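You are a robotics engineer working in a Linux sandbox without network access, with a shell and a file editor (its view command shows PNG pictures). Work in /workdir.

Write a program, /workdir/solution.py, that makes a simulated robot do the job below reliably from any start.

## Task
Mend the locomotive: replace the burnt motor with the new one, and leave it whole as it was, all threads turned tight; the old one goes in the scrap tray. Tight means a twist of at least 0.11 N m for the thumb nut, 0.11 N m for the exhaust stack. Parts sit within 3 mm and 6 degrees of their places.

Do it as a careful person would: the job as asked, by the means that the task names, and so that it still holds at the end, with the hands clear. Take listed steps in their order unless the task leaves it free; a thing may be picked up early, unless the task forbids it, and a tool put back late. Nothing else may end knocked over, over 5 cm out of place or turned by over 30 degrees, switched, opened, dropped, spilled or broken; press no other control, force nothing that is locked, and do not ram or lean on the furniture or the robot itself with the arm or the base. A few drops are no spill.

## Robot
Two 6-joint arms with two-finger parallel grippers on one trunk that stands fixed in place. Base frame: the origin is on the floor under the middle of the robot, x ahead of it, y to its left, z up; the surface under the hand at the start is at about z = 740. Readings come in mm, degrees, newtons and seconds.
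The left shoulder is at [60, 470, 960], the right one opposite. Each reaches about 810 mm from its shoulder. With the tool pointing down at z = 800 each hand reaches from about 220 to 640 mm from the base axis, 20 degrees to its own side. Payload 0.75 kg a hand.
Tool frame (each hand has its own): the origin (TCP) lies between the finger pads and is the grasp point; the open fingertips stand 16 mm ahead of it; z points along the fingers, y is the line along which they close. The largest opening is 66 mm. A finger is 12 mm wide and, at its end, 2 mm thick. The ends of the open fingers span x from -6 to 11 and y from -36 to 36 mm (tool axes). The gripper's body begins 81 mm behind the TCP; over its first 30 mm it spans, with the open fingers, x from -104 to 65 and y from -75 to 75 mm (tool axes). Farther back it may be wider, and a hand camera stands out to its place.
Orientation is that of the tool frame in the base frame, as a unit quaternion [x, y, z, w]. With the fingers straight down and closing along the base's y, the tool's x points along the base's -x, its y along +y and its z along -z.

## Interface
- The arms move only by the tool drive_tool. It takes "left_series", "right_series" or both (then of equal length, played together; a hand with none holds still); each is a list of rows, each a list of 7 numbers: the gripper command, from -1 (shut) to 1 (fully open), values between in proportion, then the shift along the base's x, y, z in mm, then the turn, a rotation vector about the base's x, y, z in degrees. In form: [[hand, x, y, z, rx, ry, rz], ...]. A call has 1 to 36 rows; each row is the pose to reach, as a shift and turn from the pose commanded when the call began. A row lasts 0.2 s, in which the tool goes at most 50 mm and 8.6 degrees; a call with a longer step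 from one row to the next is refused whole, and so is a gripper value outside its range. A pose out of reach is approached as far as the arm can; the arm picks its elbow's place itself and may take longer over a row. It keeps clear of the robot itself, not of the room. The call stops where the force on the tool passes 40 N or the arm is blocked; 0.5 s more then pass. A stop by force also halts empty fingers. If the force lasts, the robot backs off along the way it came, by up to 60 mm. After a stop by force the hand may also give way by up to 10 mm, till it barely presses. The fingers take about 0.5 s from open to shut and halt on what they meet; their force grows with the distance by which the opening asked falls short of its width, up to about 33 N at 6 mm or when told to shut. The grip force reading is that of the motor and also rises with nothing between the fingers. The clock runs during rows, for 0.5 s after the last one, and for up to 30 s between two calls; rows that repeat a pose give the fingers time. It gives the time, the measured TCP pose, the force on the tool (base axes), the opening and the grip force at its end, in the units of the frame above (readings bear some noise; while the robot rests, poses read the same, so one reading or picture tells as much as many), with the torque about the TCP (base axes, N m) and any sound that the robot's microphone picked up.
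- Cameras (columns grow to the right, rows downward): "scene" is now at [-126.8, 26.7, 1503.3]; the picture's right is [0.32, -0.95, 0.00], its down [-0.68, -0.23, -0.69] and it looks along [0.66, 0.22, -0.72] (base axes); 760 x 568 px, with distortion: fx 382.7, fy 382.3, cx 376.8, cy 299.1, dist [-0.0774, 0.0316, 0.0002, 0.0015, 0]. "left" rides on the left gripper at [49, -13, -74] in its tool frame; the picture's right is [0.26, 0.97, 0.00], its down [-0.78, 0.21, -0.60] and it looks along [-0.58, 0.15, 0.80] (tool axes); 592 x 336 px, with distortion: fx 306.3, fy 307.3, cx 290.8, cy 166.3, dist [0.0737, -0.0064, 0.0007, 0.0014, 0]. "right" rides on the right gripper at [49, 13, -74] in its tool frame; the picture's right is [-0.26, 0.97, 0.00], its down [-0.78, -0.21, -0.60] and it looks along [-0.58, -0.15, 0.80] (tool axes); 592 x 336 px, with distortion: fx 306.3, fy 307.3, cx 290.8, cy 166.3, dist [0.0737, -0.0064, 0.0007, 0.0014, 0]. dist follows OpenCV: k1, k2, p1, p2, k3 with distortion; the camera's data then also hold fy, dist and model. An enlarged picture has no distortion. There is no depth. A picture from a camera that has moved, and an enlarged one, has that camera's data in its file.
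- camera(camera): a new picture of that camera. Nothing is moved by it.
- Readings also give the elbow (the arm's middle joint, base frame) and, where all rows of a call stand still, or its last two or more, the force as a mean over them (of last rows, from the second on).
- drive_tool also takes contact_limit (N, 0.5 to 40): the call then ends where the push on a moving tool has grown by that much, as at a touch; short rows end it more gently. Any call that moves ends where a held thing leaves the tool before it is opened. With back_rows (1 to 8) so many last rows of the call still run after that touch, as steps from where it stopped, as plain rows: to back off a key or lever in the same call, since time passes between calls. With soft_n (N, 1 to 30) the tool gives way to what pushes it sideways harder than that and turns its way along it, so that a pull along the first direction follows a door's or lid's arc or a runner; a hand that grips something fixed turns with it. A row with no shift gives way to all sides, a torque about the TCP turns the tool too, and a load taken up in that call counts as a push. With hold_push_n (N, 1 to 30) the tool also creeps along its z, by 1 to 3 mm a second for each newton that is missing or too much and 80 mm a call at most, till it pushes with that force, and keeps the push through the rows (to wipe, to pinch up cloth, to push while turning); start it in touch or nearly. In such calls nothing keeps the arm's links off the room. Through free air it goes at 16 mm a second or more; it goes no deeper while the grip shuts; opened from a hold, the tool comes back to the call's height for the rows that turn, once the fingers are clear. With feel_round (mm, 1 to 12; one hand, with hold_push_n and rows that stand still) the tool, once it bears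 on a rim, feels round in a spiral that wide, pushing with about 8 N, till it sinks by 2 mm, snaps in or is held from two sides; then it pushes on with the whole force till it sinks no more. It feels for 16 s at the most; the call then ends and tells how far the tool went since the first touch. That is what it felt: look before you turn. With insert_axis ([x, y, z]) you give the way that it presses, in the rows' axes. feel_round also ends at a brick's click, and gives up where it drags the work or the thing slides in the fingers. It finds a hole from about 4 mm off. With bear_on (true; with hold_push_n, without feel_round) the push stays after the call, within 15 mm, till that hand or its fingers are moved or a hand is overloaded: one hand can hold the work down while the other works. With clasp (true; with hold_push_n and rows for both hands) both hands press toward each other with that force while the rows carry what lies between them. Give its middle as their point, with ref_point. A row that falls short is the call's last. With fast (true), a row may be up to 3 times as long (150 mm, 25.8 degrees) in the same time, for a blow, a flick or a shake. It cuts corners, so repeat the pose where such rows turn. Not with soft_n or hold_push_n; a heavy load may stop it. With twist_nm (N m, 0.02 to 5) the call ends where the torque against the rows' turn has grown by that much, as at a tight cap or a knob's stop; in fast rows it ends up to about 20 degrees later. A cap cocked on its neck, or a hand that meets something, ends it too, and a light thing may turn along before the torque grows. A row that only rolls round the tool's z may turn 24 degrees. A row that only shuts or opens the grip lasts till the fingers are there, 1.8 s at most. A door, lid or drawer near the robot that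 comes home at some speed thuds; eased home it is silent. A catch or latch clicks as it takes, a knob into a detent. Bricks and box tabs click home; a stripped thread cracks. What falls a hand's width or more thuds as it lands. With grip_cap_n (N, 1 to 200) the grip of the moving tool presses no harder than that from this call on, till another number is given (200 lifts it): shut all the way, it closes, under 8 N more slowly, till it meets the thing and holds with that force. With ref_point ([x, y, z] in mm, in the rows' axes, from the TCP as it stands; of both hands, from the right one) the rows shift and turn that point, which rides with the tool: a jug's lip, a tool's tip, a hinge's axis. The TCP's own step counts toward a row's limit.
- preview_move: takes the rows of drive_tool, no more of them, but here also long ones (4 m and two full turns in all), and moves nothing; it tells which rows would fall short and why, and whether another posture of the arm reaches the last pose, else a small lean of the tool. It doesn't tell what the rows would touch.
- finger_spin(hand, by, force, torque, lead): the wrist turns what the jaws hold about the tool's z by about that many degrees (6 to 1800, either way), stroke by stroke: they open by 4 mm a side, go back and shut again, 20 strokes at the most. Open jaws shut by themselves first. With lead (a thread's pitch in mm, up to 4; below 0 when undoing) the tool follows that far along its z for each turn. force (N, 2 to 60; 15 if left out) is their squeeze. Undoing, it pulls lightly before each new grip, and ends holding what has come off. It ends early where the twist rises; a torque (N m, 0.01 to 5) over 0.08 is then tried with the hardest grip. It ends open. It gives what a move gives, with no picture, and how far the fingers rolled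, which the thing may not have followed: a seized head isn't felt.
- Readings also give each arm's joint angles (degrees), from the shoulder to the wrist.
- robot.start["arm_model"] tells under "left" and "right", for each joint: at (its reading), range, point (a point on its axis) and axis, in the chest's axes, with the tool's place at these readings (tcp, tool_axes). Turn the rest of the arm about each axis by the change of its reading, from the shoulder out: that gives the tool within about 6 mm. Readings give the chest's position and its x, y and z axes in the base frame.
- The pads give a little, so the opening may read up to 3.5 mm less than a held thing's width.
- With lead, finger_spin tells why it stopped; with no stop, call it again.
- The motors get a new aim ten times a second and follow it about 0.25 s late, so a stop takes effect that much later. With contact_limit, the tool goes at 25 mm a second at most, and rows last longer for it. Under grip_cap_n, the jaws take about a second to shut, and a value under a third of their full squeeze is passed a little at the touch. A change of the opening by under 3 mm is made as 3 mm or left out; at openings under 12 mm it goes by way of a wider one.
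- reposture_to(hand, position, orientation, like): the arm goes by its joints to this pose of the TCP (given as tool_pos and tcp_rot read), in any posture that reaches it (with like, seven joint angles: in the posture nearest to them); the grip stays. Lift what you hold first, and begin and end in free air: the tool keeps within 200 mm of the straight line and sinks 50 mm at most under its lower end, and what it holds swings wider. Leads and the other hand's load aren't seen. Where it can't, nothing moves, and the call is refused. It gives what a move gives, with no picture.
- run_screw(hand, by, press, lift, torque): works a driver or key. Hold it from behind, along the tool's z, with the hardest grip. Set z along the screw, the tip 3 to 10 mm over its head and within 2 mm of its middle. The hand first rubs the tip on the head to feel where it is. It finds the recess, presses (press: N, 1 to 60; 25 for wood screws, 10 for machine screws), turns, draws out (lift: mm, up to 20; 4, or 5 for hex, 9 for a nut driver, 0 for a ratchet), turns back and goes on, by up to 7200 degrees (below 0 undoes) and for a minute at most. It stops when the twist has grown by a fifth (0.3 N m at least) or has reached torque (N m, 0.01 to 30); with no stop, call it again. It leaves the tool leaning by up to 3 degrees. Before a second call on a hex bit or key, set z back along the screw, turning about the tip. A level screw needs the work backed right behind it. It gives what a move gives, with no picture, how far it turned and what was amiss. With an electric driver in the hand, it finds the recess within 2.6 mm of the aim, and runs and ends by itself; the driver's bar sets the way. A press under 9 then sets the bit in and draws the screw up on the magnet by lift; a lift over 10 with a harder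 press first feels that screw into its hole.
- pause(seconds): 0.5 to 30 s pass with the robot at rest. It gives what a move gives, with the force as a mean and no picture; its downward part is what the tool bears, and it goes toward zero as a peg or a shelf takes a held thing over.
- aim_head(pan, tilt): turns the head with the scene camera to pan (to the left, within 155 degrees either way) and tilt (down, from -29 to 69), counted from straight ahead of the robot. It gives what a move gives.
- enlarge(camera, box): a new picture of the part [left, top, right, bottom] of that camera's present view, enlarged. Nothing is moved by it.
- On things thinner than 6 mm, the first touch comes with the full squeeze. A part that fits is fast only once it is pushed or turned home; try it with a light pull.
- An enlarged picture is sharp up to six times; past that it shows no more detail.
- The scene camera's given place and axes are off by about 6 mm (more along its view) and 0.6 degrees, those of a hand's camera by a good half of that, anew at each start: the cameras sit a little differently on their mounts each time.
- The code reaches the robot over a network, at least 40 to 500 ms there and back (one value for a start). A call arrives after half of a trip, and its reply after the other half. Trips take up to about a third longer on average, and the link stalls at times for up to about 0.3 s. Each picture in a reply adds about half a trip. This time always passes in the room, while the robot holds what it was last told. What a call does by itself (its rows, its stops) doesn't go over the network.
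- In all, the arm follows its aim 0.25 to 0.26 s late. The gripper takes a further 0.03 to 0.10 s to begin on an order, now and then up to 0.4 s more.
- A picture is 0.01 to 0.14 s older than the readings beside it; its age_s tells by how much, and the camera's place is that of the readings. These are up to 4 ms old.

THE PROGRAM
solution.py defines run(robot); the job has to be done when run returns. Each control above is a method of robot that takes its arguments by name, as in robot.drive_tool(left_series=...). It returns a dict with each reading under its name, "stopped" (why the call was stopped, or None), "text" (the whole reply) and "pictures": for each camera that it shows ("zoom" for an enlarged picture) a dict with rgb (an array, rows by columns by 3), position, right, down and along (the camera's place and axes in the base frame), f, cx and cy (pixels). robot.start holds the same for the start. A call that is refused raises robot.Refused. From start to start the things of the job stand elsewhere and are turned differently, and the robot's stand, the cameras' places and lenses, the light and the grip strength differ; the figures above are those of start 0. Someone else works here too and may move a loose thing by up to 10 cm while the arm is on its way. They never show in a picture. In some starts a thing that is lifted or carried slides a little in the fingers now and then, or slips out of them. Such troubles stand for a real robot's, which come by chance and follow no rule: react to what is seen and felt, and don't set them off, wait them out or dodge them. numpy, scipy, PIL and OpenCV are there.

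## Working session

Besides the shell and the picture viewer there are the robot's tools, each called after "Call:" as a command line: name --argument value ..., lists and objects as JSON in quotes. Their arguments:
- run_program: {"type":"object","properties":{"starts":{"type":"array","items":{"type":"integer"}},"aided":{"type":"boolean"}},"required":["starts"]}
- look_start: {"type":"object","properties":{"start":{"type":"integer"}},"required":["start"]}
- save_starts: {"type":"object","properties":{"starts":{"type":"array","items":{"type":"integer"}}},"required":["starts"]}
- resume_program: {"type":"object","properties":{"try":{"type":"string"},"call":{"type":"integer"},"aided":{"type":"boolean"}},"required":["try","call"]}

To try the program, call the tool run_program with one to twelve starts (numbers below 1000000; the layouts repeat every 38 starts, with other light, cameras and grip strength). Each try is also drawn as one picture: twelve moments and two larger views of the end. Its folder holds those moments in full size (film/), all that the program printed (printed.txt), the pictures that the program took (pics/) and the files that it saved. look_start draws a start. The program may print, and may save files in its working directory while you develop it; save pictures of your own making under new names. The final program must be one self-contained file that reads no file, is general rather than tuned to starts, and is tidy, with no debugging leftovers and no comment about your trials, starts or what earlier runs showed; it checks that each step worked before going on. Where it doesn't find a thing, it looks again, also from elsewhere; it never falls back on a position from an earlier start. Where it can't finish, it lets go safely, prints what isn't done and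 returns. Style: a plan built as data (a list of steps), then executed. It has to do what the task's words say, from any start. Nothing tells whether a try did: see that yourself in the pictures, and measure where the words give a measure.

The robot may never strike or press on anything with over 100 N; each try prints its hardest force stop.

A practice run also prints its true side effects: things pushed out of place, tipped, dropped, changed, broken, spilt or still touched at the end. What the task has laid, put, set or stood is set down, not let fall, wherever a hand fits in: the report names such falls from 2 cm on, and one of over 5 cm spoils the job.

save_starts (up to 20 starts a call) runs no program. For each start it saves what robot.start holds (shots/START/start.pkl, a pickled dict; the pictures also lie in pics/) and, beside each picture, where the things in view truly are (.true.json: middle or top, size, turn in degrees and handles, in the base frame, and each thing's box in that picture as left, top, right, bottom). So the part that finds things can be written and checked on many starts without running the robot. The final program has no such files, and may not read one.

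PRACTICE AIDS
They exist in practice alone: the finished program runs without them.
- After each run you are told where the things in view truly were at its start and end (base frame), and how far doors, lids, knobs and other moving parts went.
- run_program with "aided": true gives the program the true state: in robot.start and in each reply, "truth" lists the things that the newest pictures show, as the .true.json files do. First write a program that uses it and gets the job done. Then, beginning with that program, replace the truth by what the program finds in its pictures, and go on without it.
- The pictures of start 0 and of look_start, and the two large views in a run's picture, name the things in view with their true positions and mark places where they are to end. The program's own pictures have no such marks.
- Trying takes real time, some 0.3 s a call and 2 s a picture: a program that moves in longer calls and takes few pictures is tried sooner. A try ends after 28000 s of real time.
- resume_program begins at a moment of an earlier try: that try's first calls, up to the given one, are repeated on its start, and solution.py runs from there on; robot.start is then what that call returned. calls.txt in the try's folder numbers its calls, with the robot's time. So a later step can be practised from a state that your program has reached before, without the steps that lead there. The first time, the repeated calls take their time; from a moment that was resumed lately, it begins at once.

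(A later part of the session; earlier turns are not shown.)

```bash
cd /workdir; for s in 23; do echo "=== $s"; sed -n '/STEP 8/,$p' runs/055_start$s/out.txt | grep -v "sight_loco\|follow_loco" | cut -c1-250 | head -150; done
```

```text
=== 23
STEP 8 put_on new motor
   plan new motor PREPARES care 1 left pitch 48 J6 [62, 18] stretch [443, 314] from [ 44.5 229.5 764.1] t90 to [-53.7 237.3 752. ] t0 lean [  0.8 -42. ] [ 21.8 -40.1]
   582 <genexpr>/sight new motor x [ 4.5 -1.6 -0.2  0.  -0.  -3.1] s0.58 n114
   582 <genexpr>/sight new motor x [ 4.6 -1.6  0.1  0.1 -0.  -3.5] s0.62 n117
   584 <genexpr>/sight new motor x [-1.   0.2 -0.2  0.  -0.  -1.5] s0.62 n110
   584 <genexpr>/sight new motor x [-1.1  0.3 -0.1  0.  -0.  -1.7] s0.60 n112
   586 <genexpr>/sight new motor x [ 0.1  0.1 -0.2  0.  -0.  -0.2] s0.59 n111
   586 <genexpr>/sight new motor x [ 0.2  0.1 -0.4  0.  -0.  -0.2] s0.57 n111
   593 shut gap 22.0 pad [ 49.2 261.6 762.4] tilt [ -1.9 -41.5]
   600 sight_held/sight new motor x [ 0.  -2.9 -0.1 -2.5  0.4  0.1] s0.51 n204
   602 press (3,) {} foot [-53.7 235.1 750.5] F [-1.3, 1.9, 6.3] | 
   613 survey/confirm new motor x [-0.1  0.1 -0.   0.   0.   0. ] s0.00 n117
   613 search new motor [-92.7 212.1 764.1] t90 | true new motor [-87. 216. 764.] y123 t90
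   plan new motor PREPARES care 1 left pitch 90 J6 [84, -132] stretch [454, 451] from [-67.  228.2 764.1] t90 to [-96.7 237.3 764.1] t90 lean [0. 0.] [ 0. -0.]
   616 <genexpr>/sight new motor x [0. 0. 0. 0. 0. 0.] s0.00 n121
   616 <genexpr>/sight new motor x [-10.9 -19.2  -0.1  -0.   -0.    3.2] s0.10 n59
!! 616 Trouble with the new motor: the new motor is not where it was.
  File "/workdir/dev/job.py", line 490, in put_on
    self.take(move.hand, move.name, move.start, move.grasp)
    T = world.sight_loose(hand, hand.view(), name, T)

== saved t616 call 616 t 980.4 real 1197
   624 search new motor [-145.6  200.5  764.1] t90 | true new motor [-139.  198.  764.] y80 t90
   624 recovered new motor [-145.6  200.5  764.1] t90  | true new motor [-139.  198.  764.] y80 t90
   plan new motor PREPARES care 1 left pitch 90 J6 [50, -132] stretch [435, 451] from [-115.7  195.9  764.1] t90 to [-96.7 237.3 764.1] t90 lean [ 0. -0.] [ 0. -0.]
   627 <genexpr>/sight new motor x [ 0.5 -0.3 -0.8 -0.  -0.  -0.7] s0.66 n112
   627 <genexpr>/sight new motor x [ 0.5 -0.3 -0.9 -0.   0.  -0.6] s0.65 n119
   635 shut gap 22.6 pad [-148.3  200.9  762.8] tilt [-0.   0.5]
   642 sight_held/sight new motor x [ 1.  -0.3 -0.2  0.1 -0.8 -1. ] s0.58 n171
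   644 press (3,) {} foot [-96.  239.  762.6] F [-2.1, 1.8, 6.5] | 
   plan new motor PREPARES care 1 left pitch 48 J6 [34, 18] stretch [556, 314] from [-98.2 233.4 764.1] t89 to [-53.7 237.3 752. ] t0 lean [-41.9  -1.9] [ 21.8 -40.1]
   656 <genexpr>/sight new motor x [ 1.1 -0.  -0.1 -0.  -0.  -2. ] s0.55 n118
   656 <genexpr>/sight new motor x [ 1.1  1.1  0.1 -0.  -0.  -3.3] s0.57 n118
   658 <genexpr>/sight new motor x [ 0.3  0.1 -0.2 -0.  -0.  -0. ] s0.60 n112
   658 <genexpr>/sight new motor x [ 0.3  1.  -0.  -0.  -0.1 -1.3] s0.59 n112
   665 shut gap 22.6 pad [-62.9 235.3 763.9] tilt [-41.5  -0.5]
   672 sight_held/sight new motor x [ 1.3 -1.5 -0.1 -1.6 -1.1  0. ] s0.51 n212
   674 press (3,) {} foot [-53.2 235.3 750.3] F [-2.9, 4.2, 6.3] | 
   685 survey/confirm new motor x [0. 0. 0. 0. 0. 0.] s0.00 n117
   685 search new motor [-85.2 208.4 764.1] t90 | true new motor [-80. 212. 764.] y134 t90
   plan new motor PREPARES care 1 left pitch 90 J6 [97, -132] stretch [462, 451] from [-64.  230.  764.1] t90 to [-96.7 237.3 764.1] t90 lean [0. 0.] [ 0. -0.]
   688 <genexpr>/sight new motor x [ 0.5 -1.1 -1.1  0.  -0.  -1. ] s0.62 n116
   688 <genexpr>/sight new motor x [ 0.6 -1.1 -1.   0.  -0.  -1.1] s0.62 n115
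   690 <genexpr>/sight new motor x [ 0.2  0.2 -0.5 -0.   0.  -0.1] s0.64 n115
   690 <genexpr>/sight new motor x [ 0.2  0.3 -0.6  0.  -0.  -0.1] s0.64 n113
   697 shut gap 22.0 pad [-86.2 205.6 762.4] tilt [-0.1  0.2]
   704 sight_held/sight new motor x [ 0.3  0.  -0.2  0.1 -1.2 -0.7] s0.58 n172
   706 press (3,) {} foot [-94.2 235.7 762.2] F [-2.7, 2.9, 1.6] | 
   plan new motor PREPARES care 1 left pitch 48 J6 [34, 18] stretch [556, 314] from [-96.8 234.6 764.1] t90 to [-53.7 237.3 752. ] t0 lean [-41.9  -2. ] [ 21.8 -40.1]
   718 <genexpr>/sight new motor x [ 1.6  0.  -0.1  0.  -0.  -1.7] s0.59 n117
   718 <genexpr>/sight new motor x [ 1.5  1.1 -0.3  0.  -0.1 -2.7] s0.58 n118
   720 <genexpr>/sight new motor x [ 0.1  0.1 -0.3  0.  -0.1  0.1] s0.61 n110
   720 <genexpr>/sight new motor x [ 0.2  1.3  0.1 -0.  -0.  -1.3] s0.59 n115
   727 shut gap 22.3 pad [-61.3 236.  763.1] tilt [-42.2  -0.9]
   734 sight_held/sight new motor x [ 1.  -2.1 -0.7 -1.4 -0.3  0.2] s0.53 n203
   736 press (3,) {} foot [-55.7 233.4 750.7] F [-1.2, 1.6, 6.1] | 
   747 survey/confirm new motor x [0. 0. 0. 0. 0. 0.] s0.00 n116
   747 search new motor [-84.8 203.8 764.1] t90 | true new motor [-81. 209. 764.] y138 t90
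   plan new motor PREPARES care 1 left pitch 90 J6 [99, -132] stretch [466, 451] from [-64.  225.8 764.1] t90 to [-96.7 237.3 764.1] t90 lean [0. 0.] [ 0. -0.]
   750 <genexpr>/sight new motor x [ 0.4 -0.7 -1.  -0.   0.   0.6] s0.63 n116
   750 <genexpr>/sight new motor x [ 0.4 -0.8 -0.7  0.  -0.   0.5] s0.61 n119
   758 shut gap 22.6 pad [-85.5 201.4 764.4] tilt [-0.1  0.9]
   765 sight_held/sight new motor x [-0.2  0.3  0.2  0.1 -0.5 -0.2] s0.56 n176
   767 press (3,) {} foot [-95.9 238.1 762.8] F [-2.9, 1.0, 5.1] | 
   776 survey/confirm new motor x [-1.9  8.7  0.  -0.  -0.   1.1] s0.42 n113
!! 776 Trouble with the new motor: the new motor does not lie right for any hand.
  File "/workdir/dev/job.py", line 565, in perform
  File "/workdir/dev/job.py", line 490, in put_on
    raise Trouble(f"the {name} does not lie right for any hand")

== saved t776 call 776 t 1341.4 real 1625
   779 recovered new motor [-68.3 245.9 764.1] t89  | true new motor [-76. 245. 764.] y-90 t90
   plan new motor PREPARES care 1 left pitch 48 J6 [32, 18] stretch [551, 314] from [-98.6 245.  764.1] t89 to [-53.7 237.3 752. ] t0 lean [-42.   -1.1] [ 21.8 -40.1]
   782 <genexpr>/sight new motor x [ 1.3  0.3 -0.3 -0.  -0.1 -1.5] s0.63 n117
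   782 <genexpr>/sight new motor x [ 1.3  0.2 -0.2 -0.  -0.1 -1.5] s0.62 n115
   784 <genexpr>/sight new motor x [ 0.1  0.3 -1.1 -0.  -0.1 -0.6] s0.64 n110
   784 <genexpr>/sight new motor x [ 0.1  0.7 -0.6 -0.  -0.  -1.3] s0.64 n110
   792 shut gap 22.6 pad [-63.5 246.1 762.8] tilt [-41.6   0.1]
   799 sight_held/sight new motor x [ 0.5 -1.3 -0.4 -1.4 -0.5  0.1] s0.53 n210
   801 press (3,) {} foot [-53.4 234.9 750.2] F [-1.8, 3.2, 6.1] | 
   812 survey/confirm new motor x [ 0.1 -0.2  0.  -0.  -0.  -0. ] s0.00 n116
   812 search new motor [-82.4 205.5 764.1] t90 | true new motor [-78. 210. 764.] y-41 t90
   plan new motor PREPARES care 1 left pitch 90 J6 [102, -132] stretch [466, 451] from [-63.  228.8 764.1] t90 to [-96.7 237.3 764.1] t90 lean [0. 0.] [ 0. -0.]
   815 <genexpr>/sight new motor x [ 0.6 -1.2 -0.7  0.  -0.  -1. ] s0.62 n115
   815 <genexpr>/sight new motor x [ 0.6 -1.3 -0.6  0.  -0.  -1. ] s0.62 n115
   817 <genexpr>/sight new motor x [ 0.3  0.3 -0.7 -0.   0.  -0.1] s0.63 n115
   817 <genexpr>/sight new motor x [ 0.3  0.3 -0.7 -0.   0.  -0. ] s0.63 n116
   824 shut gap 22.3 pad [-83.5 202.6 761.3] tilt [ 0.4 -0.5]
   831 sight_held/sight new motor x [ 0.8 -0.4  0.4  0.  -0.8 -0.8] s0.53 n191
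   833 press (3,) {} foot [-94.  234.9 763.5] F [-1.8, 0.8, 2.1] | 
   842 survey/confirm new motor x [ 0.  -8.7 -0.   0.  -0.   2.5] s0.47 n101
   plan new motor PREPARES care 1 left pitch 48 J6 [35, 18] stretch [562, 314] from [-96.7 226.7 764.1] t89 to [-53.7 237.3 752. ] t0 lean [-42.   -1.7] [ 21.8 -40.1]
   845 <genexpr>/sight new motor x [ 1.5 -0.1 -0.1  0.  -0.  -1.8] s0.60 n113
   845 <genexpr>/sight new motor x [ 1.5  1.2 -0.1  0.  -0.  -2.9] s0.59 n113
   847 <genexpr>/sight new motor x [ 0.3 -0.1 -0.1 -0.  -0.1  0.2] s0.59 n111
   847 <genexpr>/sight new motor x [ 0.3  1.2 -0.1 -0.  -0.  -1.1] s0.59 n113
   854 shut gap 22.0 pad [-62.  227.9 762.7] tilt [-42.1  -0.3]
   861 sight_held/sight new motor x [ 1.6 -2.3 -0.9 -1.5 -0.6  0.2] s0.54 n200
   863 press (3,) {} foot [-52.9 235.1 750.3] F [-0.1, 2.0, 6.1] | 
   874 survey/confirm new motor x [-1.2 -1.9 -0.  -0.   0.  -0. ] s0.02 n116
   874 search new motor [-83.9 210.1 764.1] t90 | true new motor [-79. 214. 764.] y-48 t90
   plan new motor PREPARES care 1 left pitch 90 J6 [92, -132] stretch [461, 451] from [-61.  229.9 764.1] t90 to [-96.7 237.3 764.1] t90 lean [0. 0.] [ 0. -0.]
   877 <genexpr>/sight new motor x [ 0.2 -0.6 -0.7  0.  -0.   1.6] s0.65 n118
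   877 <genexpr>/sight new motor x [ 0.1 -0.6 -0.7  0.  -0.   1.8] s0.63 n114
   879 <genexpr>/sight new motor x [ 0.2  0.2 -0.4 -0.   0.   0.1] s0.63 n113
   879 <genexpr>/sight new motor x [ 0.2  0.3 -0.5 -0.   0.   0.1] s0.63 n114
   887 shut gap 22.6 pad [-85.3 208.5 762. ] tilt [ 0.4 -0.2]
   894 sight_held/sight new motor x [ 0.6 -0.6  0.3  0.1 -0.6  0.1] s0.51 n197
   896 press (3,) {} foot [-94.9 234.8 762.8] F [-4.3, 2.3, 3.2] | 
   905 survey/confirm new motor x [-0.7 -7.3 -0.  -0.  -0.   1.7] s0.47 n101
   plan new motor PREPARES care 1 left pitch 48 J6 [34, 18] stretch [562, 314] from [-97.4 228.7 764.1] t89 to [-53.7 237.3 752. ] t0 lean [-42.   -1.1] [ 21.8 -40.1]
   908 <genexpr>/sight new motor x [ 1.2  0.1 -0.2 -0.  -0.  -1.9] s0.60 n116
   908 <genexpr>/sight new motor x [ 1.2  1.2 -0.1 -0.  -0.  -3.2] s0.59 n116
   910 <genexpr>/sight new motor x [ 0.   0.7 -0.8 -0.  -0.1 -0.5] s0.64 n111
   910 <genexpr>/sight new motor x [ 0.1  1.  -0.5 -0.  -0.1 -1. ] s0.63 n113
   915 ease x5 miss [-0.7 -0.1 -2.5]
   921 shut gap 22.3 pad [-63.7 230.9 762.7] tilt [-42.3  -0.4]
   928 sight_held/sight new motor x [ 1.2 -0.9 -1.2 -2.7  0.7  0.2] s0.55 n213
   930 press (3,) {} foot [-52.3 234.3 750.2] F [0.7, 1.0, 4.0] | 
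   941 survey/confirm new motor x [-0.2 -2.8 -0.  -0.  -0.  -0. ] s0.01 n115
   941 search new motor [-78.5 204.4 764.1] t89 | true new motor [-75. 210. 764.] y141 t90
!! 941 Trouble with the new motor: the new motor does not lie right for any hand.
  File "/workdir/dev/job.py", line 565, in perform
  File "/workdir/dev/job.py", line 490, in put_on
    raise Trouble(f"the {name} does not lie right for any hand")

== saved t941 call 941 t 1731.1 real 2092
   944 recovered new motor [-78.6 204.5 764.1] t90  | true new motor [-75. 210. 764.] y141 t90
   plan new motor PREPARES care 1 left pitch 90 J6 [101, -132] stretch [469, 451] from [-58.9 227.5 764.1] t90 to [-96.7 237.3 764.1] t90 lean [0. 0.] [ 0. -0.]
   947 <genexpr>/sight new motor x [ 0.1 -0.5 -1.   0.  -0.   1.7] s0.63 n114
   947 <genexpr>/sight new motor x [ 0.1 -0.6 -1.   0.  -0.   1.8] s0.63 n111
   949 <genexpr>/sight new motor x [ 0.3  0.2 -0.4 -0.   0.   0.1] s0.64 n112
   949 <genexpr>/sight new motor x [ 0.3  0.2 -0.3 -0.   0.   0.1] s0.64 n110
   956 shut gap 22.0 pad [-80.3 202.5 761.4] tilt [ 0.7 -0.7]
   963 sight_held/sight new motor x [ 0.8 -0.7 -0.2 -0.  -1.  -0. ] s0.53 n178
   965 press (3,) {} foot [-99.1 237.9 762.9] F [-2.9, 2.3, 5.7] | 
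   974 survey/confirm new motor x [-4.9  2.  -0.  -0.  -0.   2.6] s0.47 n103
   plan new motor PREPARES care 1 left pitch 48 J6 [33, 18] stretch [552, 314] from [-101.6  237.3  764.1] t89 to [-53.7 237.3 752. ] t0 lean [-41.9  -1.8] [ 21.8 -40.1]
   977 <genexpr>/sight new motor x [ 1.8  0.1 -0.  -0.  -0.  -1.7] s0.56 n123
   977 <genexpr>/sight new motor x [ 1.8  1.5 -0.1 -0.   0.1 -3.1] s0.57 n123
   979 <genexpr>/sight new motor x [ 0.1  0.1  0.2 -0.  -0.1  0.2] s0.58 n115
   979 <genexpr>/sight new motor x [-0.   1.4 -0.2 -0.   0.  -1.3] s0.60 n112
   986 shut gap 22.0 pad [-67.6 239.6 763.1] tilt [-41.7  -1.1]
   993 sight_held/sight new motor x [ 2.7 -3.3 -1.5 -2.7 -1.3  0.1] s0.51 n196
   995 press (3,) {} foot [-52.6 235.  750.1] F [-3.3, 3.4, 7.6] | 
   1006 survey/confirm new motor x [-0.2  0.2 -0.   0.   0.  -0. ] s0.00 n116
   1006 search new motor [-76.3 200.6 764.1] t89 | true new motor [-73. 206. 764.] y149 t90
   plan new motor PREPARES care 1 left pitch 90 J6 [112, -132] stretch [473, 451] from [-61.4 226.9 764.1] t89 to [-96.7 237.3 764.1] t90 lean [-0. -0.] [ 0. -0.]
   1009 <genexpr>/sight new motor x [ 0.7 -1.1 -0.9  0.  -0.  -0.7] s0.63 n111
   1009 <genexpr>/sight new motor x [ 0.7 -1.1 -0.9  0.  -0.  -0.7] s0.62 n111
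```

```bash
cd /workdir; for s in 20; do echo "=== $s"; grep -n -A4 -E "^!!" runs/055_start$s/out.txt | cut -c1-230 | head -90;  sed -n '/STEP 11/,$p' runs/055_start$s/out.txt | cut -c1-250 | tail -70; done
```

```text
=== 20
73:!! 246 Trouble with the rear nut: the right camera does not find the locomotive.
74-  File "/workdir/dev/job.py", line 387, in grip_thread
75-  File "/workdir/dev/job.py", line 273, in take
76-  File "/workdir/dev/world.py", line 322, in take_bearings
77-    raise Trouble(f"the {hand.name} camera does not find the locomotive")
--
296:!! 817 Trouble with the front nut: the right camera does not find the locomotive.
297-  File "/workdir/dev/job.py", line 387, in grip_thread
298-  File "/workdir/dev/job.py", line 273, in take
299-  File "/workdir/dev/world.py", line 322, in take_bearings
300-    raise Trouble(f"the {hand.name} camera does not find the locomotive")
--
308:!! 827 Trouble with the front nut: the right camera does not find the locomotive.
309-  File "/workdir/dev/job.py", line 387, in grip_thread
310-  File "/workdir/dev/job.py", line 273, in take
311-  File "/workdir/dev/world.py", line 322, in take_bearings
312-    raise Trouble(f"the {hand.name} camera does not find the locomotive")
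--
319:!! 837 Trouble with the front nut: the right camera does not find the locomotive.
320-  File "/workdir/dev/job.py", line 387, in grip_thread
321-  File "/workdir/dev/job.py", line 273, in take
322-  File "/workdir/dev/world.py", line 322, in take_bearings
323-    raise Trouble(f"the {hand.name} camera does not find the locomotive")
--
457:!! 1163 Trouble with the bonnet: the bonnet is not where it was.
458-  File "/workdir/dev/job.py", line 490, in put_on
459-    self.take(move.hand, move.name, move.start, move.grasp)
460-    T = world.sight_loose(hand, hand.view(), name, T)
461-
--
468:!! 1174 Trouble with the bonnet: the bonnet is not where it was.
469-  File "/workdir/dev/job.py", line 490, in put_on
470-    self.take(move.hand, move.name, move.start, move.grasp)
471-    T = world.sight_loose(hand, hand.view(), name, T)
472-
--
479:!! 1185 Trouble with the bonnet: the bonnet is not where it was.
480-  File "/workdir/dev/job.py", line 490, in put_on
481-    self.take(move.hand, move.name, move.start, move.grasp)
482-    T = world.sight_loose(hand, hand.view(), name, T)
483-
--
490:!! 1196 Trouble with the bonnet: the bonnet is not where it was.
491-  File "/workdir/dev/job.py", line 490, in put_on
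492-    self.take(move.hand, move.name, move.start, move.grasp)
493-    T = world.sight_loose(hand, hand.view(), name, T)
494-
   1129 take_bearings/sight_loco loco x [-0.1  0.6  1.5 -0.  -0.2  0.2] s0.58 n642
   1134 shut gap 19.0 pad [  0.6  16.7 845.2] tilt [7.5 7.9]
   1135 rolled to 150 gap 18.1 pad [ -0.7  16.4 842.6] tilt [7.7 7. ] M 0.25
   1142 take_bearings/sight_loco loco x [-0.4 -0.5 -1.   0.1 -0.  -0.1] s0.57 n651
   1148 shut gap 18.7 pad [  0.8  16.5 846.4] tilt [8.2 8.8]
   1149 rolled to -153 gap 18.9 pad [  0.8  16.4 846.3] tilt [8.3 8.7] M 0.30
   1150 rolled to -149 gap 18.9 pad [  0.8  16.1 846.2] tilt [8.3 8.8] M 0.39
    The rear nut took a twist of 0.29 N m.
   1159 survey/follow_loco loco x [-0.6 -0.1  0.  -0.  -0.   0.1] s0.55 n2677
   at [  0.  18. 834.] | true thumb nut [  0. -45. 840.] y85 t0
== saved s11 call 1159 t 1465.3 real 1998
STEP 12 put_on bonnet
   plan bonnet  care 1 right pitch 18 J6 [82, 119] stretch [292, 549] from [-153.  -266.8  751.8] t0 to [  0.  -28.1 794. ] t0 lean [ 0.1 18. ] [-0. 18.]
   1163 <genexpr>/sight bonnet x [-4.9  5.4 -0.8  0.1 -0.1 -0.3] s0.41 n170
   1163 <genexpr>/sight bonnet x [ -9.5  -3.1 -12.9   0.2  -0.3  -0.4] s0.57 n180
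!! 1163 Trouble with the bonnet: the bonnet is not where it was.
  File "/workdir/dev/job.py", line 490, in put_on
    self.take(move.hand, move.name, move.start, move.grasp)
    T = world.sight_loose(hand, hand.view(), name, T)

== saved t1163 call 1163 t 1472.9 real 2006
   1171 search bonnet [-153.4 -303.6  791.5] t0 | true bonnet [-153. -265.  783.] y-90 t0
   1171 recovered bonnet [-153.4 -303.6  791.5] t0  | true bonnet [-153. -265.  783.] y-90 t0
   plan bonnet  care 1 right pitch 18 J6 [82, 119] stretch [292, 549] from [-153.1 -266.9  752. ] t0 to [  0.  -28.1 794. ] t0 lean [ 0.1 18. ] [-0. 18.]
   1174 <genexpr>/sight bonnet x [-4.5  5.2 -0.8  0.1 -0.  -0.2] s0.41 n169
   1174 <genexpr>/sight bonnet x [ -9.2  -3.6 -13.2   0.2  -0.2  -0.4] s0.58 n178
!! 1174 Trouble with the bonnet: the bonnet is not where it was.
  File "/workdir/dev/job.py", line 490, in put_on
    self.take(move.hand, move.name, move.start, move.grasp)
    T = world.sight_loose(hand, hand.view(), name, T)

== saved t1174 call 1174 t 1489.0 real 2026
   1182 search bonnet [-153.4 -303.7  791.5] t0 | true bonnet [-153. -265.  783.] y-90 t0
   1182 recovered bonnet [-153.4 -303.7  791.5] t0  | true bonnet [-153. -265.  783.] y-90 t0
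   plan bonnet  care 1 right pitch 18 J6 [82, 119] stretch [292, 549] from [-153.1 -266.9  752. ] t0 to [  0.  -28.1 794. ] t0 lean [ 0.1 18. ] [-0. 18.]
   1185 <genexpr>/sight bonnet x [-5.1  4.9 -0.6  0.1 -0.  -0.1] s0.41 n170
   1185 <genexpr>/sight bonnet x [ -9.6  -3.4 -12.4   0.2  -0.3  -0.2] s0.57 n179
!! 1185 Trouble with the bonnet: the bonnet is not where it was.
  File "/workdir/dev/job.py", line 490, in put_on
    self.take(move.hand, move.name, move.start, move.grasp)
    T = world.sight_loose(hand, hand.view(), name, T)

== saved t1185 call 1185 t 1505.8 real 2047
   1193 search bonnet [-153.3 -303.7  791.5] t0 | true bonnet [-153. -265.  783.] y-90 t0
   1193 recovered bonnet [-153.3 -303.7  791.5] t0  | true bonnet [-153. -265.  783.] y-90 t0
   plan bonnet  care 1 right pitch 18 J6 [82, 119] stretch [292, 549] from [-153.1 -266.9  752. ] t0 to [  0.  -28.1 794. ] t0 lean [ 0.1 18. ] [-0. 18.]
   1196 <genexpr>/sight bonnet x [-4.9  5.3 -0.8  0.1 -0.  -0.3] s0.41 n170
   1196 <genexpr>/sight bonnet x [ -9.4  -3.2 -13.    0.2  -0.2  -0.4] s0.57 n180
!! 1196 Trouble with the bonnet: the bonnet is not where it was.
  File "/workdir/dev/job.py", line 490, in put_on
    self.take(move.hand, move.name, move.start, move.grasp)
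    T = world.sight_loose(hand, hand.view(), name, T)

== saved t1196 call 1196 t 1521.8 real 2066
Traceback (most recent call last):
  File "/workdir/dev/harness.py", line 122, in run
    try: P.runcall(f,robot) if P else f(robot)
                                      ~^^^^^^^
  File "solution.py", line 6, in run
    R,M=begin(robot); steps(0,15)
                      ~~~~~^^^^^^
  File "/workdir/dev/harness.py", line 116, in steps
    M.perform(action,name)
    ~~~~~~~~~^^^^^^^^^^^^^
  File "/workdir/dev/job.py", line 570, in perform
    raise Trouble(f"giving up on the {name}")
arm.Trouble: giving up on the bonnet

== saved fail call 1196 t 1521.8 real 2066
cpu 128
```

```bash
cd /workdir; ls runs/055_start20/ov | tr '\n' ' '; echo; ls runs/055_start29/ov | tr '\n' ' '; echo; cat dev/mont.py; cat dev/off.py; cat dev/dbg.py
```

```text
0027_1_loco.jpg 0246_2_loco.jpg 0246_3_loco.jpg 0357_4_rearnut.jpg 0556_5_ballast.jpg 0586_6_burntmotor.jpg 0669_7_ballast.jpg 0669_8_ballast.jpg 0685_9_ballast.jpg 0779_0_loco.jpg 0815_1_loco.jpg 0817_2_loco.jpg 0817_3_loco.jpg 0827_4_loco.jpg 0827_5_loco.jpg 0837_6_loco.jpg 0837_7_loco.jpg 0848_8_loco.jpg 0978_9_loco.jpg 0979_0_rearnut.jpg 1076_1_loco.jpg 1163_2_bonnet.jpg 1174_3_bonnet.jpg 1185_4_bonnet.jpg 1196_5_bonnet.jpg 
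0017_1_loco.jpg 0027_2_loco.jpg 0029_3_loco.jpg 0148_4_loco.jpg 0173_5_loco.jpg 0202_6_stack.jpg 0202_7_loco.jpg 0202_8_loco.jpg 0209_9_stack.jpg 0220_0_loco.jpg 0220_1_loco.jpg 0260_2_loco.jpg 0387_3_rearnut.jpg 0563_4_ballast.jpg 0611_5_burntmotor.jpg 0622_6_burntmotor.jpg 0622_7_burntmotor.jpg 0633_8_burntmotor.jpg 0633_9_burntmotor.jpg 0659_0_burntmotor.jpg 0659_1_burntmotor.jpg 
import sys
from PIL import Image, ImageDraw
def mont(files,out='/tmp/m.png',cols=3,w=592):
    ims=[Image.open(f).convert('RGB') if isinstance(f,str) else Image.fromarray(f) for f in files]
    ims=[im.resize((w,round(im.height*w/im.width)),Image.LANCZOS) if im.width!=w else im for im in ims]
    h=max(im.height for im in ims); rows=(len(ims)+cols-1)//cols
    W=Image.new('RGB',(min(cols,len(ims))*w,rows*h))
    for i,im in enumerate(ims):
        ImageDraw.Draw(im).text((3,3),files[i].split('/')[-1] if isinstance(files[i],str) else str(i),fill=(255,255,0))
        W.paste(im,((i%cols)*w,(i//cols)*h))
    W.save(out)
if __name__=='__main__':
    mont(sys.argv[3:],cols=int(sys.argv[1]),w=int(sys.argv[2]))
"""offline: load a checkpoint without a robot"""
import pickle, sys, time
from job import *
from dbg import draw
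from mont import mont
np.set_printoptions(precision=2,suppress=True,linewidth=200)
class Fake:
    Refused=ValueError
    def __init__(s,n=11): s.start=pickle.load(open('/workdir/shots/%d/start.pkl'%n,'rb'))
def restore(f):
    d=pickle.load(open(f,'rb')); M=Mender(Fake())
    for h,s in zip(M.hands,d['hands']): h.__dict__.update(s)
    M.world.__dict__.update(d['world'])
    if d['held']: M.world.held=([h for h in M.hands if h.name==d['held'][0]][0],)+tuple(d['held'][1:])
    return M
def overlay(view,things,names,F,k=2):
    B=[(sh,F.motion@T if n in names else T) for n,(sh,T) in things.items()]
    return draw(view,B,[i for i,n in enumerate(things) if n in names],k=k,text='%.2f'%F.score)
import json, pickle, cv2, numpy as np
from PIL import Image
from vis import *
from mont import mont
np.set_printoptions(precision=2,suppress=True,linewidth=200)
def load(f):
    d=json.load(open(f.replace('.png','.json'))); d['rgb']=np.asarray(Image.open(f).convert('RGB')); return View(d)
def draw(view,bodies,wanted,k=2,gamma=0.7,text=''):
    im=cv2.resize((255*(view.rgb/255.)**gamma).astype('uint8'),None,fx=k,fy=k,interpolation=cv2.INTER_CUBIC)
    P,n,s,_=outline(view,bodies,wanted,3)
    if len(P):
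        u=view.project(P); g,q=search_edges(view,u,n,s,2)
        for a,gg,qq in zip(u,g,q):
            c=(0,255,255) if qq>0.3 and abs(gg)<0.8 else (255,0,255)
            cv2.circle(im,tuple(np.round(((a+.5)*k-.5)*8).astype(int)),6,c,-1,cv2.LINE_AA,3)
    cv2.putText(im,text,(40,22),0,0.7,(255,255,0),2)
    return im
def calls(run):
    """(picture file, last readings) in order"""
    import glob
    d=pickle.load(open(run+'/log.pkl','rb'))
    files=sorted(f for f in glob.glob(run+'/pics/*.png') if '/000_' not in f)
    out=[]; last=d['start']
    for name,kw,r,cmd,pics in d['log']:
        if 'left_tool_pos' in r: last=r
        if pics: out.append((kw['camera'],last,r))
    files=files[-len(out):] if out else []
    return [(f,)+o for f,o in zip(files,out)]
def shots(n):
    import glob
    S=pickle.load(open(glob.glob('/workdir/runs/%03d_*/shots.pkl'%n)[0],'rb'))
    for s in S: s['view']=View(s['pic']); s['view'].pose=s['pose']
    return S
def ortho(v,z,xr,yr,k=6,g=.7):
    xs=np.arange(xr[1],xr[0],-1/k); ys=np.arange(yr[1],yr[0],-1/k)
    P=np.stack([*np.meshgrid(xs,ys,indexing='ij'),np.full((len(xs),len(ys)),z)],-1)
    u=v.project(P).astype(np.float32); im=cv2.remap((255*(v.rgb/255.)**g).astype('uint8'),u[...,0],u[...,1],cv2.INTER_CUBIC)
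    for y in range(int(yr[0])//10*10+10,int(yr[1]),10):
        c=int((yr[1]-y)*k); im[::4,c]=(0,255,255); cv2.putText(im,str(y),(c+2,im.shape[0]-5),0,.4,(255,255,0),1)
    for x in range(int(xr[0])//10*10+10,int(xr[1]),10):
        r=int((xr[1]-x)*k); im[r,::4]=(0,255,255); cv2.putText(im,str(x),(2,r-2),0,.4,(255,255,0),1)
    return im
```

```bash
cd /workdir/runs; python ../dev/mont.py 3 640 055_start20/ov/0246_2_loco.jpg 055_start20/ov/0817_2_loco.jpg 055_start20/ov/0827_5_loco.jpg 055_start20/ov/1163_2_bonnet.jpg 055_start20/ov/0669_7_ballast.jpg 055_start20/ov/0027_1_loco.jpg 055_start29/ov/0611_5_burntmotor.jpg 055_start29/ov/0622_6_burntmotor.jpg 055_start29/ov/0659_0_burntmotor.jpg; sed -n '60,80p;280,330p' 055_start20/out.txt | cut -c1-200
```

```text
   210 shut gap 51.0 pad [  0.2 -28.  834.5] tilt [ 0.  17.5]
   217 sight_held/sight bonnet x [ 0.1  0.5 -0.   0.2 -0.2  0.1] s0.64 n192
   219 press (3,) {} foot [-150.1 -267.5  751.5] F [0.4, -0.5, 2.5] | 
   at [-151.3 -266.8  752. ] | true bonnet [-153. -265.  783.] y-90 t0
== saved s3 call 228 t 310.1 real 439
STEP 4 set_aside rear nut
   screwing rear nut right lean 12.0 stretch 591
   232 take_bearings/sight_loco loco x [-0.5 -0.4 -8.  -1.1  0.9 -0. ] s0.60 n601
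   234 take_bearings/sight_loco loco x [ 2.   1.5  5.4  0.5 -0.7  0.1] s0.61 n558
   238 shut gap 18.1 pad [  0.1  17.7 845.9] tilt [6.1 6. ]
   239 rolled to -156 gap 17.9 pad [  0.7  19.6 848.7] tilt [5.8 7. ] M -0.07
   246 take_bearings/sight_loco loco x [ 9.8 -1.1 -0.8  0.2 -0.   0.4] s0.18 n488
   246 take_bearings/sight_loco loco x [10.1 -0.8  5.6  1.7 -0.3  0.9] s0.25 n529
!! 246 Trouble with the rear nut: the right camera does not find the locomotive.
  File "/workdir/dev/job.py", line 387, in grip_thread
  File "/workdir/dev/job.py", line 273, in take
  File "/workdir/dev/world.py", line 322, in take_bearings
    raise Trouble(f"the {hand.name} camera does not find the locomotive")

== saved t246 call 246 t 334.5 real 471
   254 recovered rear nut [ -0.   18.  841.2] t0 fitted | true thumb nut [  0. -46. 840.] y-90 t0
   777 take_bearings/sight_loco loco x [ 3.5  3.6  5.8  0.8 -0.9  0.4] s0.55 n676
   779 take_bearings/sight_loco loco x [-1.4 -2.3 -0.1 -0.3 -0.3 -0.2] s0.32 n754
   779 take_bearings/sight_loco loco x [-2.  -3.  -5.1 -0.8  0.8 -0. ] s0.54 n807
   781 take_bearings/sight_loco loco x [-0.2 -0.5 -0.5 -0.1  0.1 -0.1] s0.53 n734
   784 ease x3 miss [-0.3  0.8 -2.9]
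   789 shut gap 18.6 pad [  0.1 -46.5 845.9] tilt [-0.   0.7]
   790 rolled to 150 gap 17.6 pad [ -1.2 -46.8 845.4] tilt [ 0.5 -0.2] M 0.11
   797 take_bearings/sight_loco loco x [-0.3  0.9  0.2  0.1 -0.  -0.1] s0.57 n702
   801 ease x4 miss [ 0.4 -0.1  1.3]
   806 ease x3 miss [ 0.2 -0.1 -0.5]
   807 shut gap 18.2 pad [ -0.6 -46.7 846.1] tilt [-2.3 -1. ]
   808 rolled to 150 gap 17.6 pad [ -0.5 -47.6 845.3] tilt [-1.5 -1.9] M 0.12
   815 take_bearings/sight_loco loco x [6.5 5.5 3.6 0.1 0.2 0.3] s0.26 n654
   815 take_bearings/sight_loco loco x [ 6.7  5.5 13.9  1.5 -1.7 -0. ] s0.58 n689
   817 take_bearings/sight_loco loco x [-1.2 -3.1  3.  -0.7  0.   0.3] s0.15 n715
   817 take_bearings/sight_loco loco x [-3.2 -2.3 -1.6 -2.4 -0.1 -0.2] s0.17 n757
!! 817 Trouble with the front nut: the right camera does not find the locomotive.
  File "/workdir/dev/job.py", line 387, in grip_thread
  File "/workdir/dev/job.py", line 273, in take
  File "/workdir/dev/world.py", line 322, in take_bearings
    raise Trouble(f"the {hand.name} camera does not find the locomotive")

== saved t817 call 817 t 1030.8 real 1397
   824 survey/follow_loco loco x [ 0.4  0.8 -0.  -0.   0.   0. ] s0.55 n2608
   824 recovered front nut [ -0.  -46.  841.2] t0 fitted | true thumb nut [  0. -45. 842.] y1 t0
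   screwing front nut right lean 2.5 stretch 591
   827 take_bearings/sight_loco loco x [-3.5 -5.   3.7 -1.   0.8 -0.9] s0.15 n743
   827 take_bearings/sight_loco loco x [-7.6 -5.8  0.7 -1.2 -0.1 -0.9] s0.18 n779
!! 827 Trouble with the front nut: the right camera does not find the locomotive.
  File "/workdir/dev/job.py", line 387, in grip_thread
  File "/workdir/dev/job.py", line 273, in take
  File "/workdir/dev/world.py", line 322, in take_bearings
    raise Trouble(f"the {hand.name} camera does not find the locomotive")

== saved t827 call 827 t 1049.9 real 1416
   834 recovered front nut [ -0.  -46.  841.2] t0 fitted | true thumb nut [  0. -45. 842.] y1 t0
   screwing front nut right lean 2.5 stretch 591
   837 take_bearings/sight_loco loco x [-2.6 -3.2  3.6 -1.5  1.  -0.7] s0.19 n726
   837 take_bearings/sight_loco loco x [ -8.4 -10.9 -11.4  -3.8   1.7   0.8] s0.26 n806
!! 837 Trouble with the front nut: the right camera does not find the locomotive.
  File "/workdir/dev/job.py", line 387, in grip_thread
  File "/workdir/dev/job.py", line 273, in take
  File "/workdir/dev/world.py", line 322, in take_bearings
    raise Trouble(f"the {hand.name} camera does not find the locomotive")

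== saved t837 call 837 t 1069.4 real 1437
   845 recovered front nut [ -0.  -46.  841.2] t0 fitted | true thumb nut [  0. -45. 842.] y1 t0
   screwing front nut right lean 2.5 stretch 591
   848 take_bearings/sight_loco loco x [-5.6 -6.2 -3.4 -1.1  1.2 -0.6] s0.23 n716
   848 take_bearings/sight_loco loco x [ -9.8  -8.2 -16.2  -2.1   2.2  -0.2] s0.57 n783
   850 take_bearings/sight_loco loco x [ 1.2  0.7  1.6  0.5 -0.4 -0.1] s0.53 n710
```

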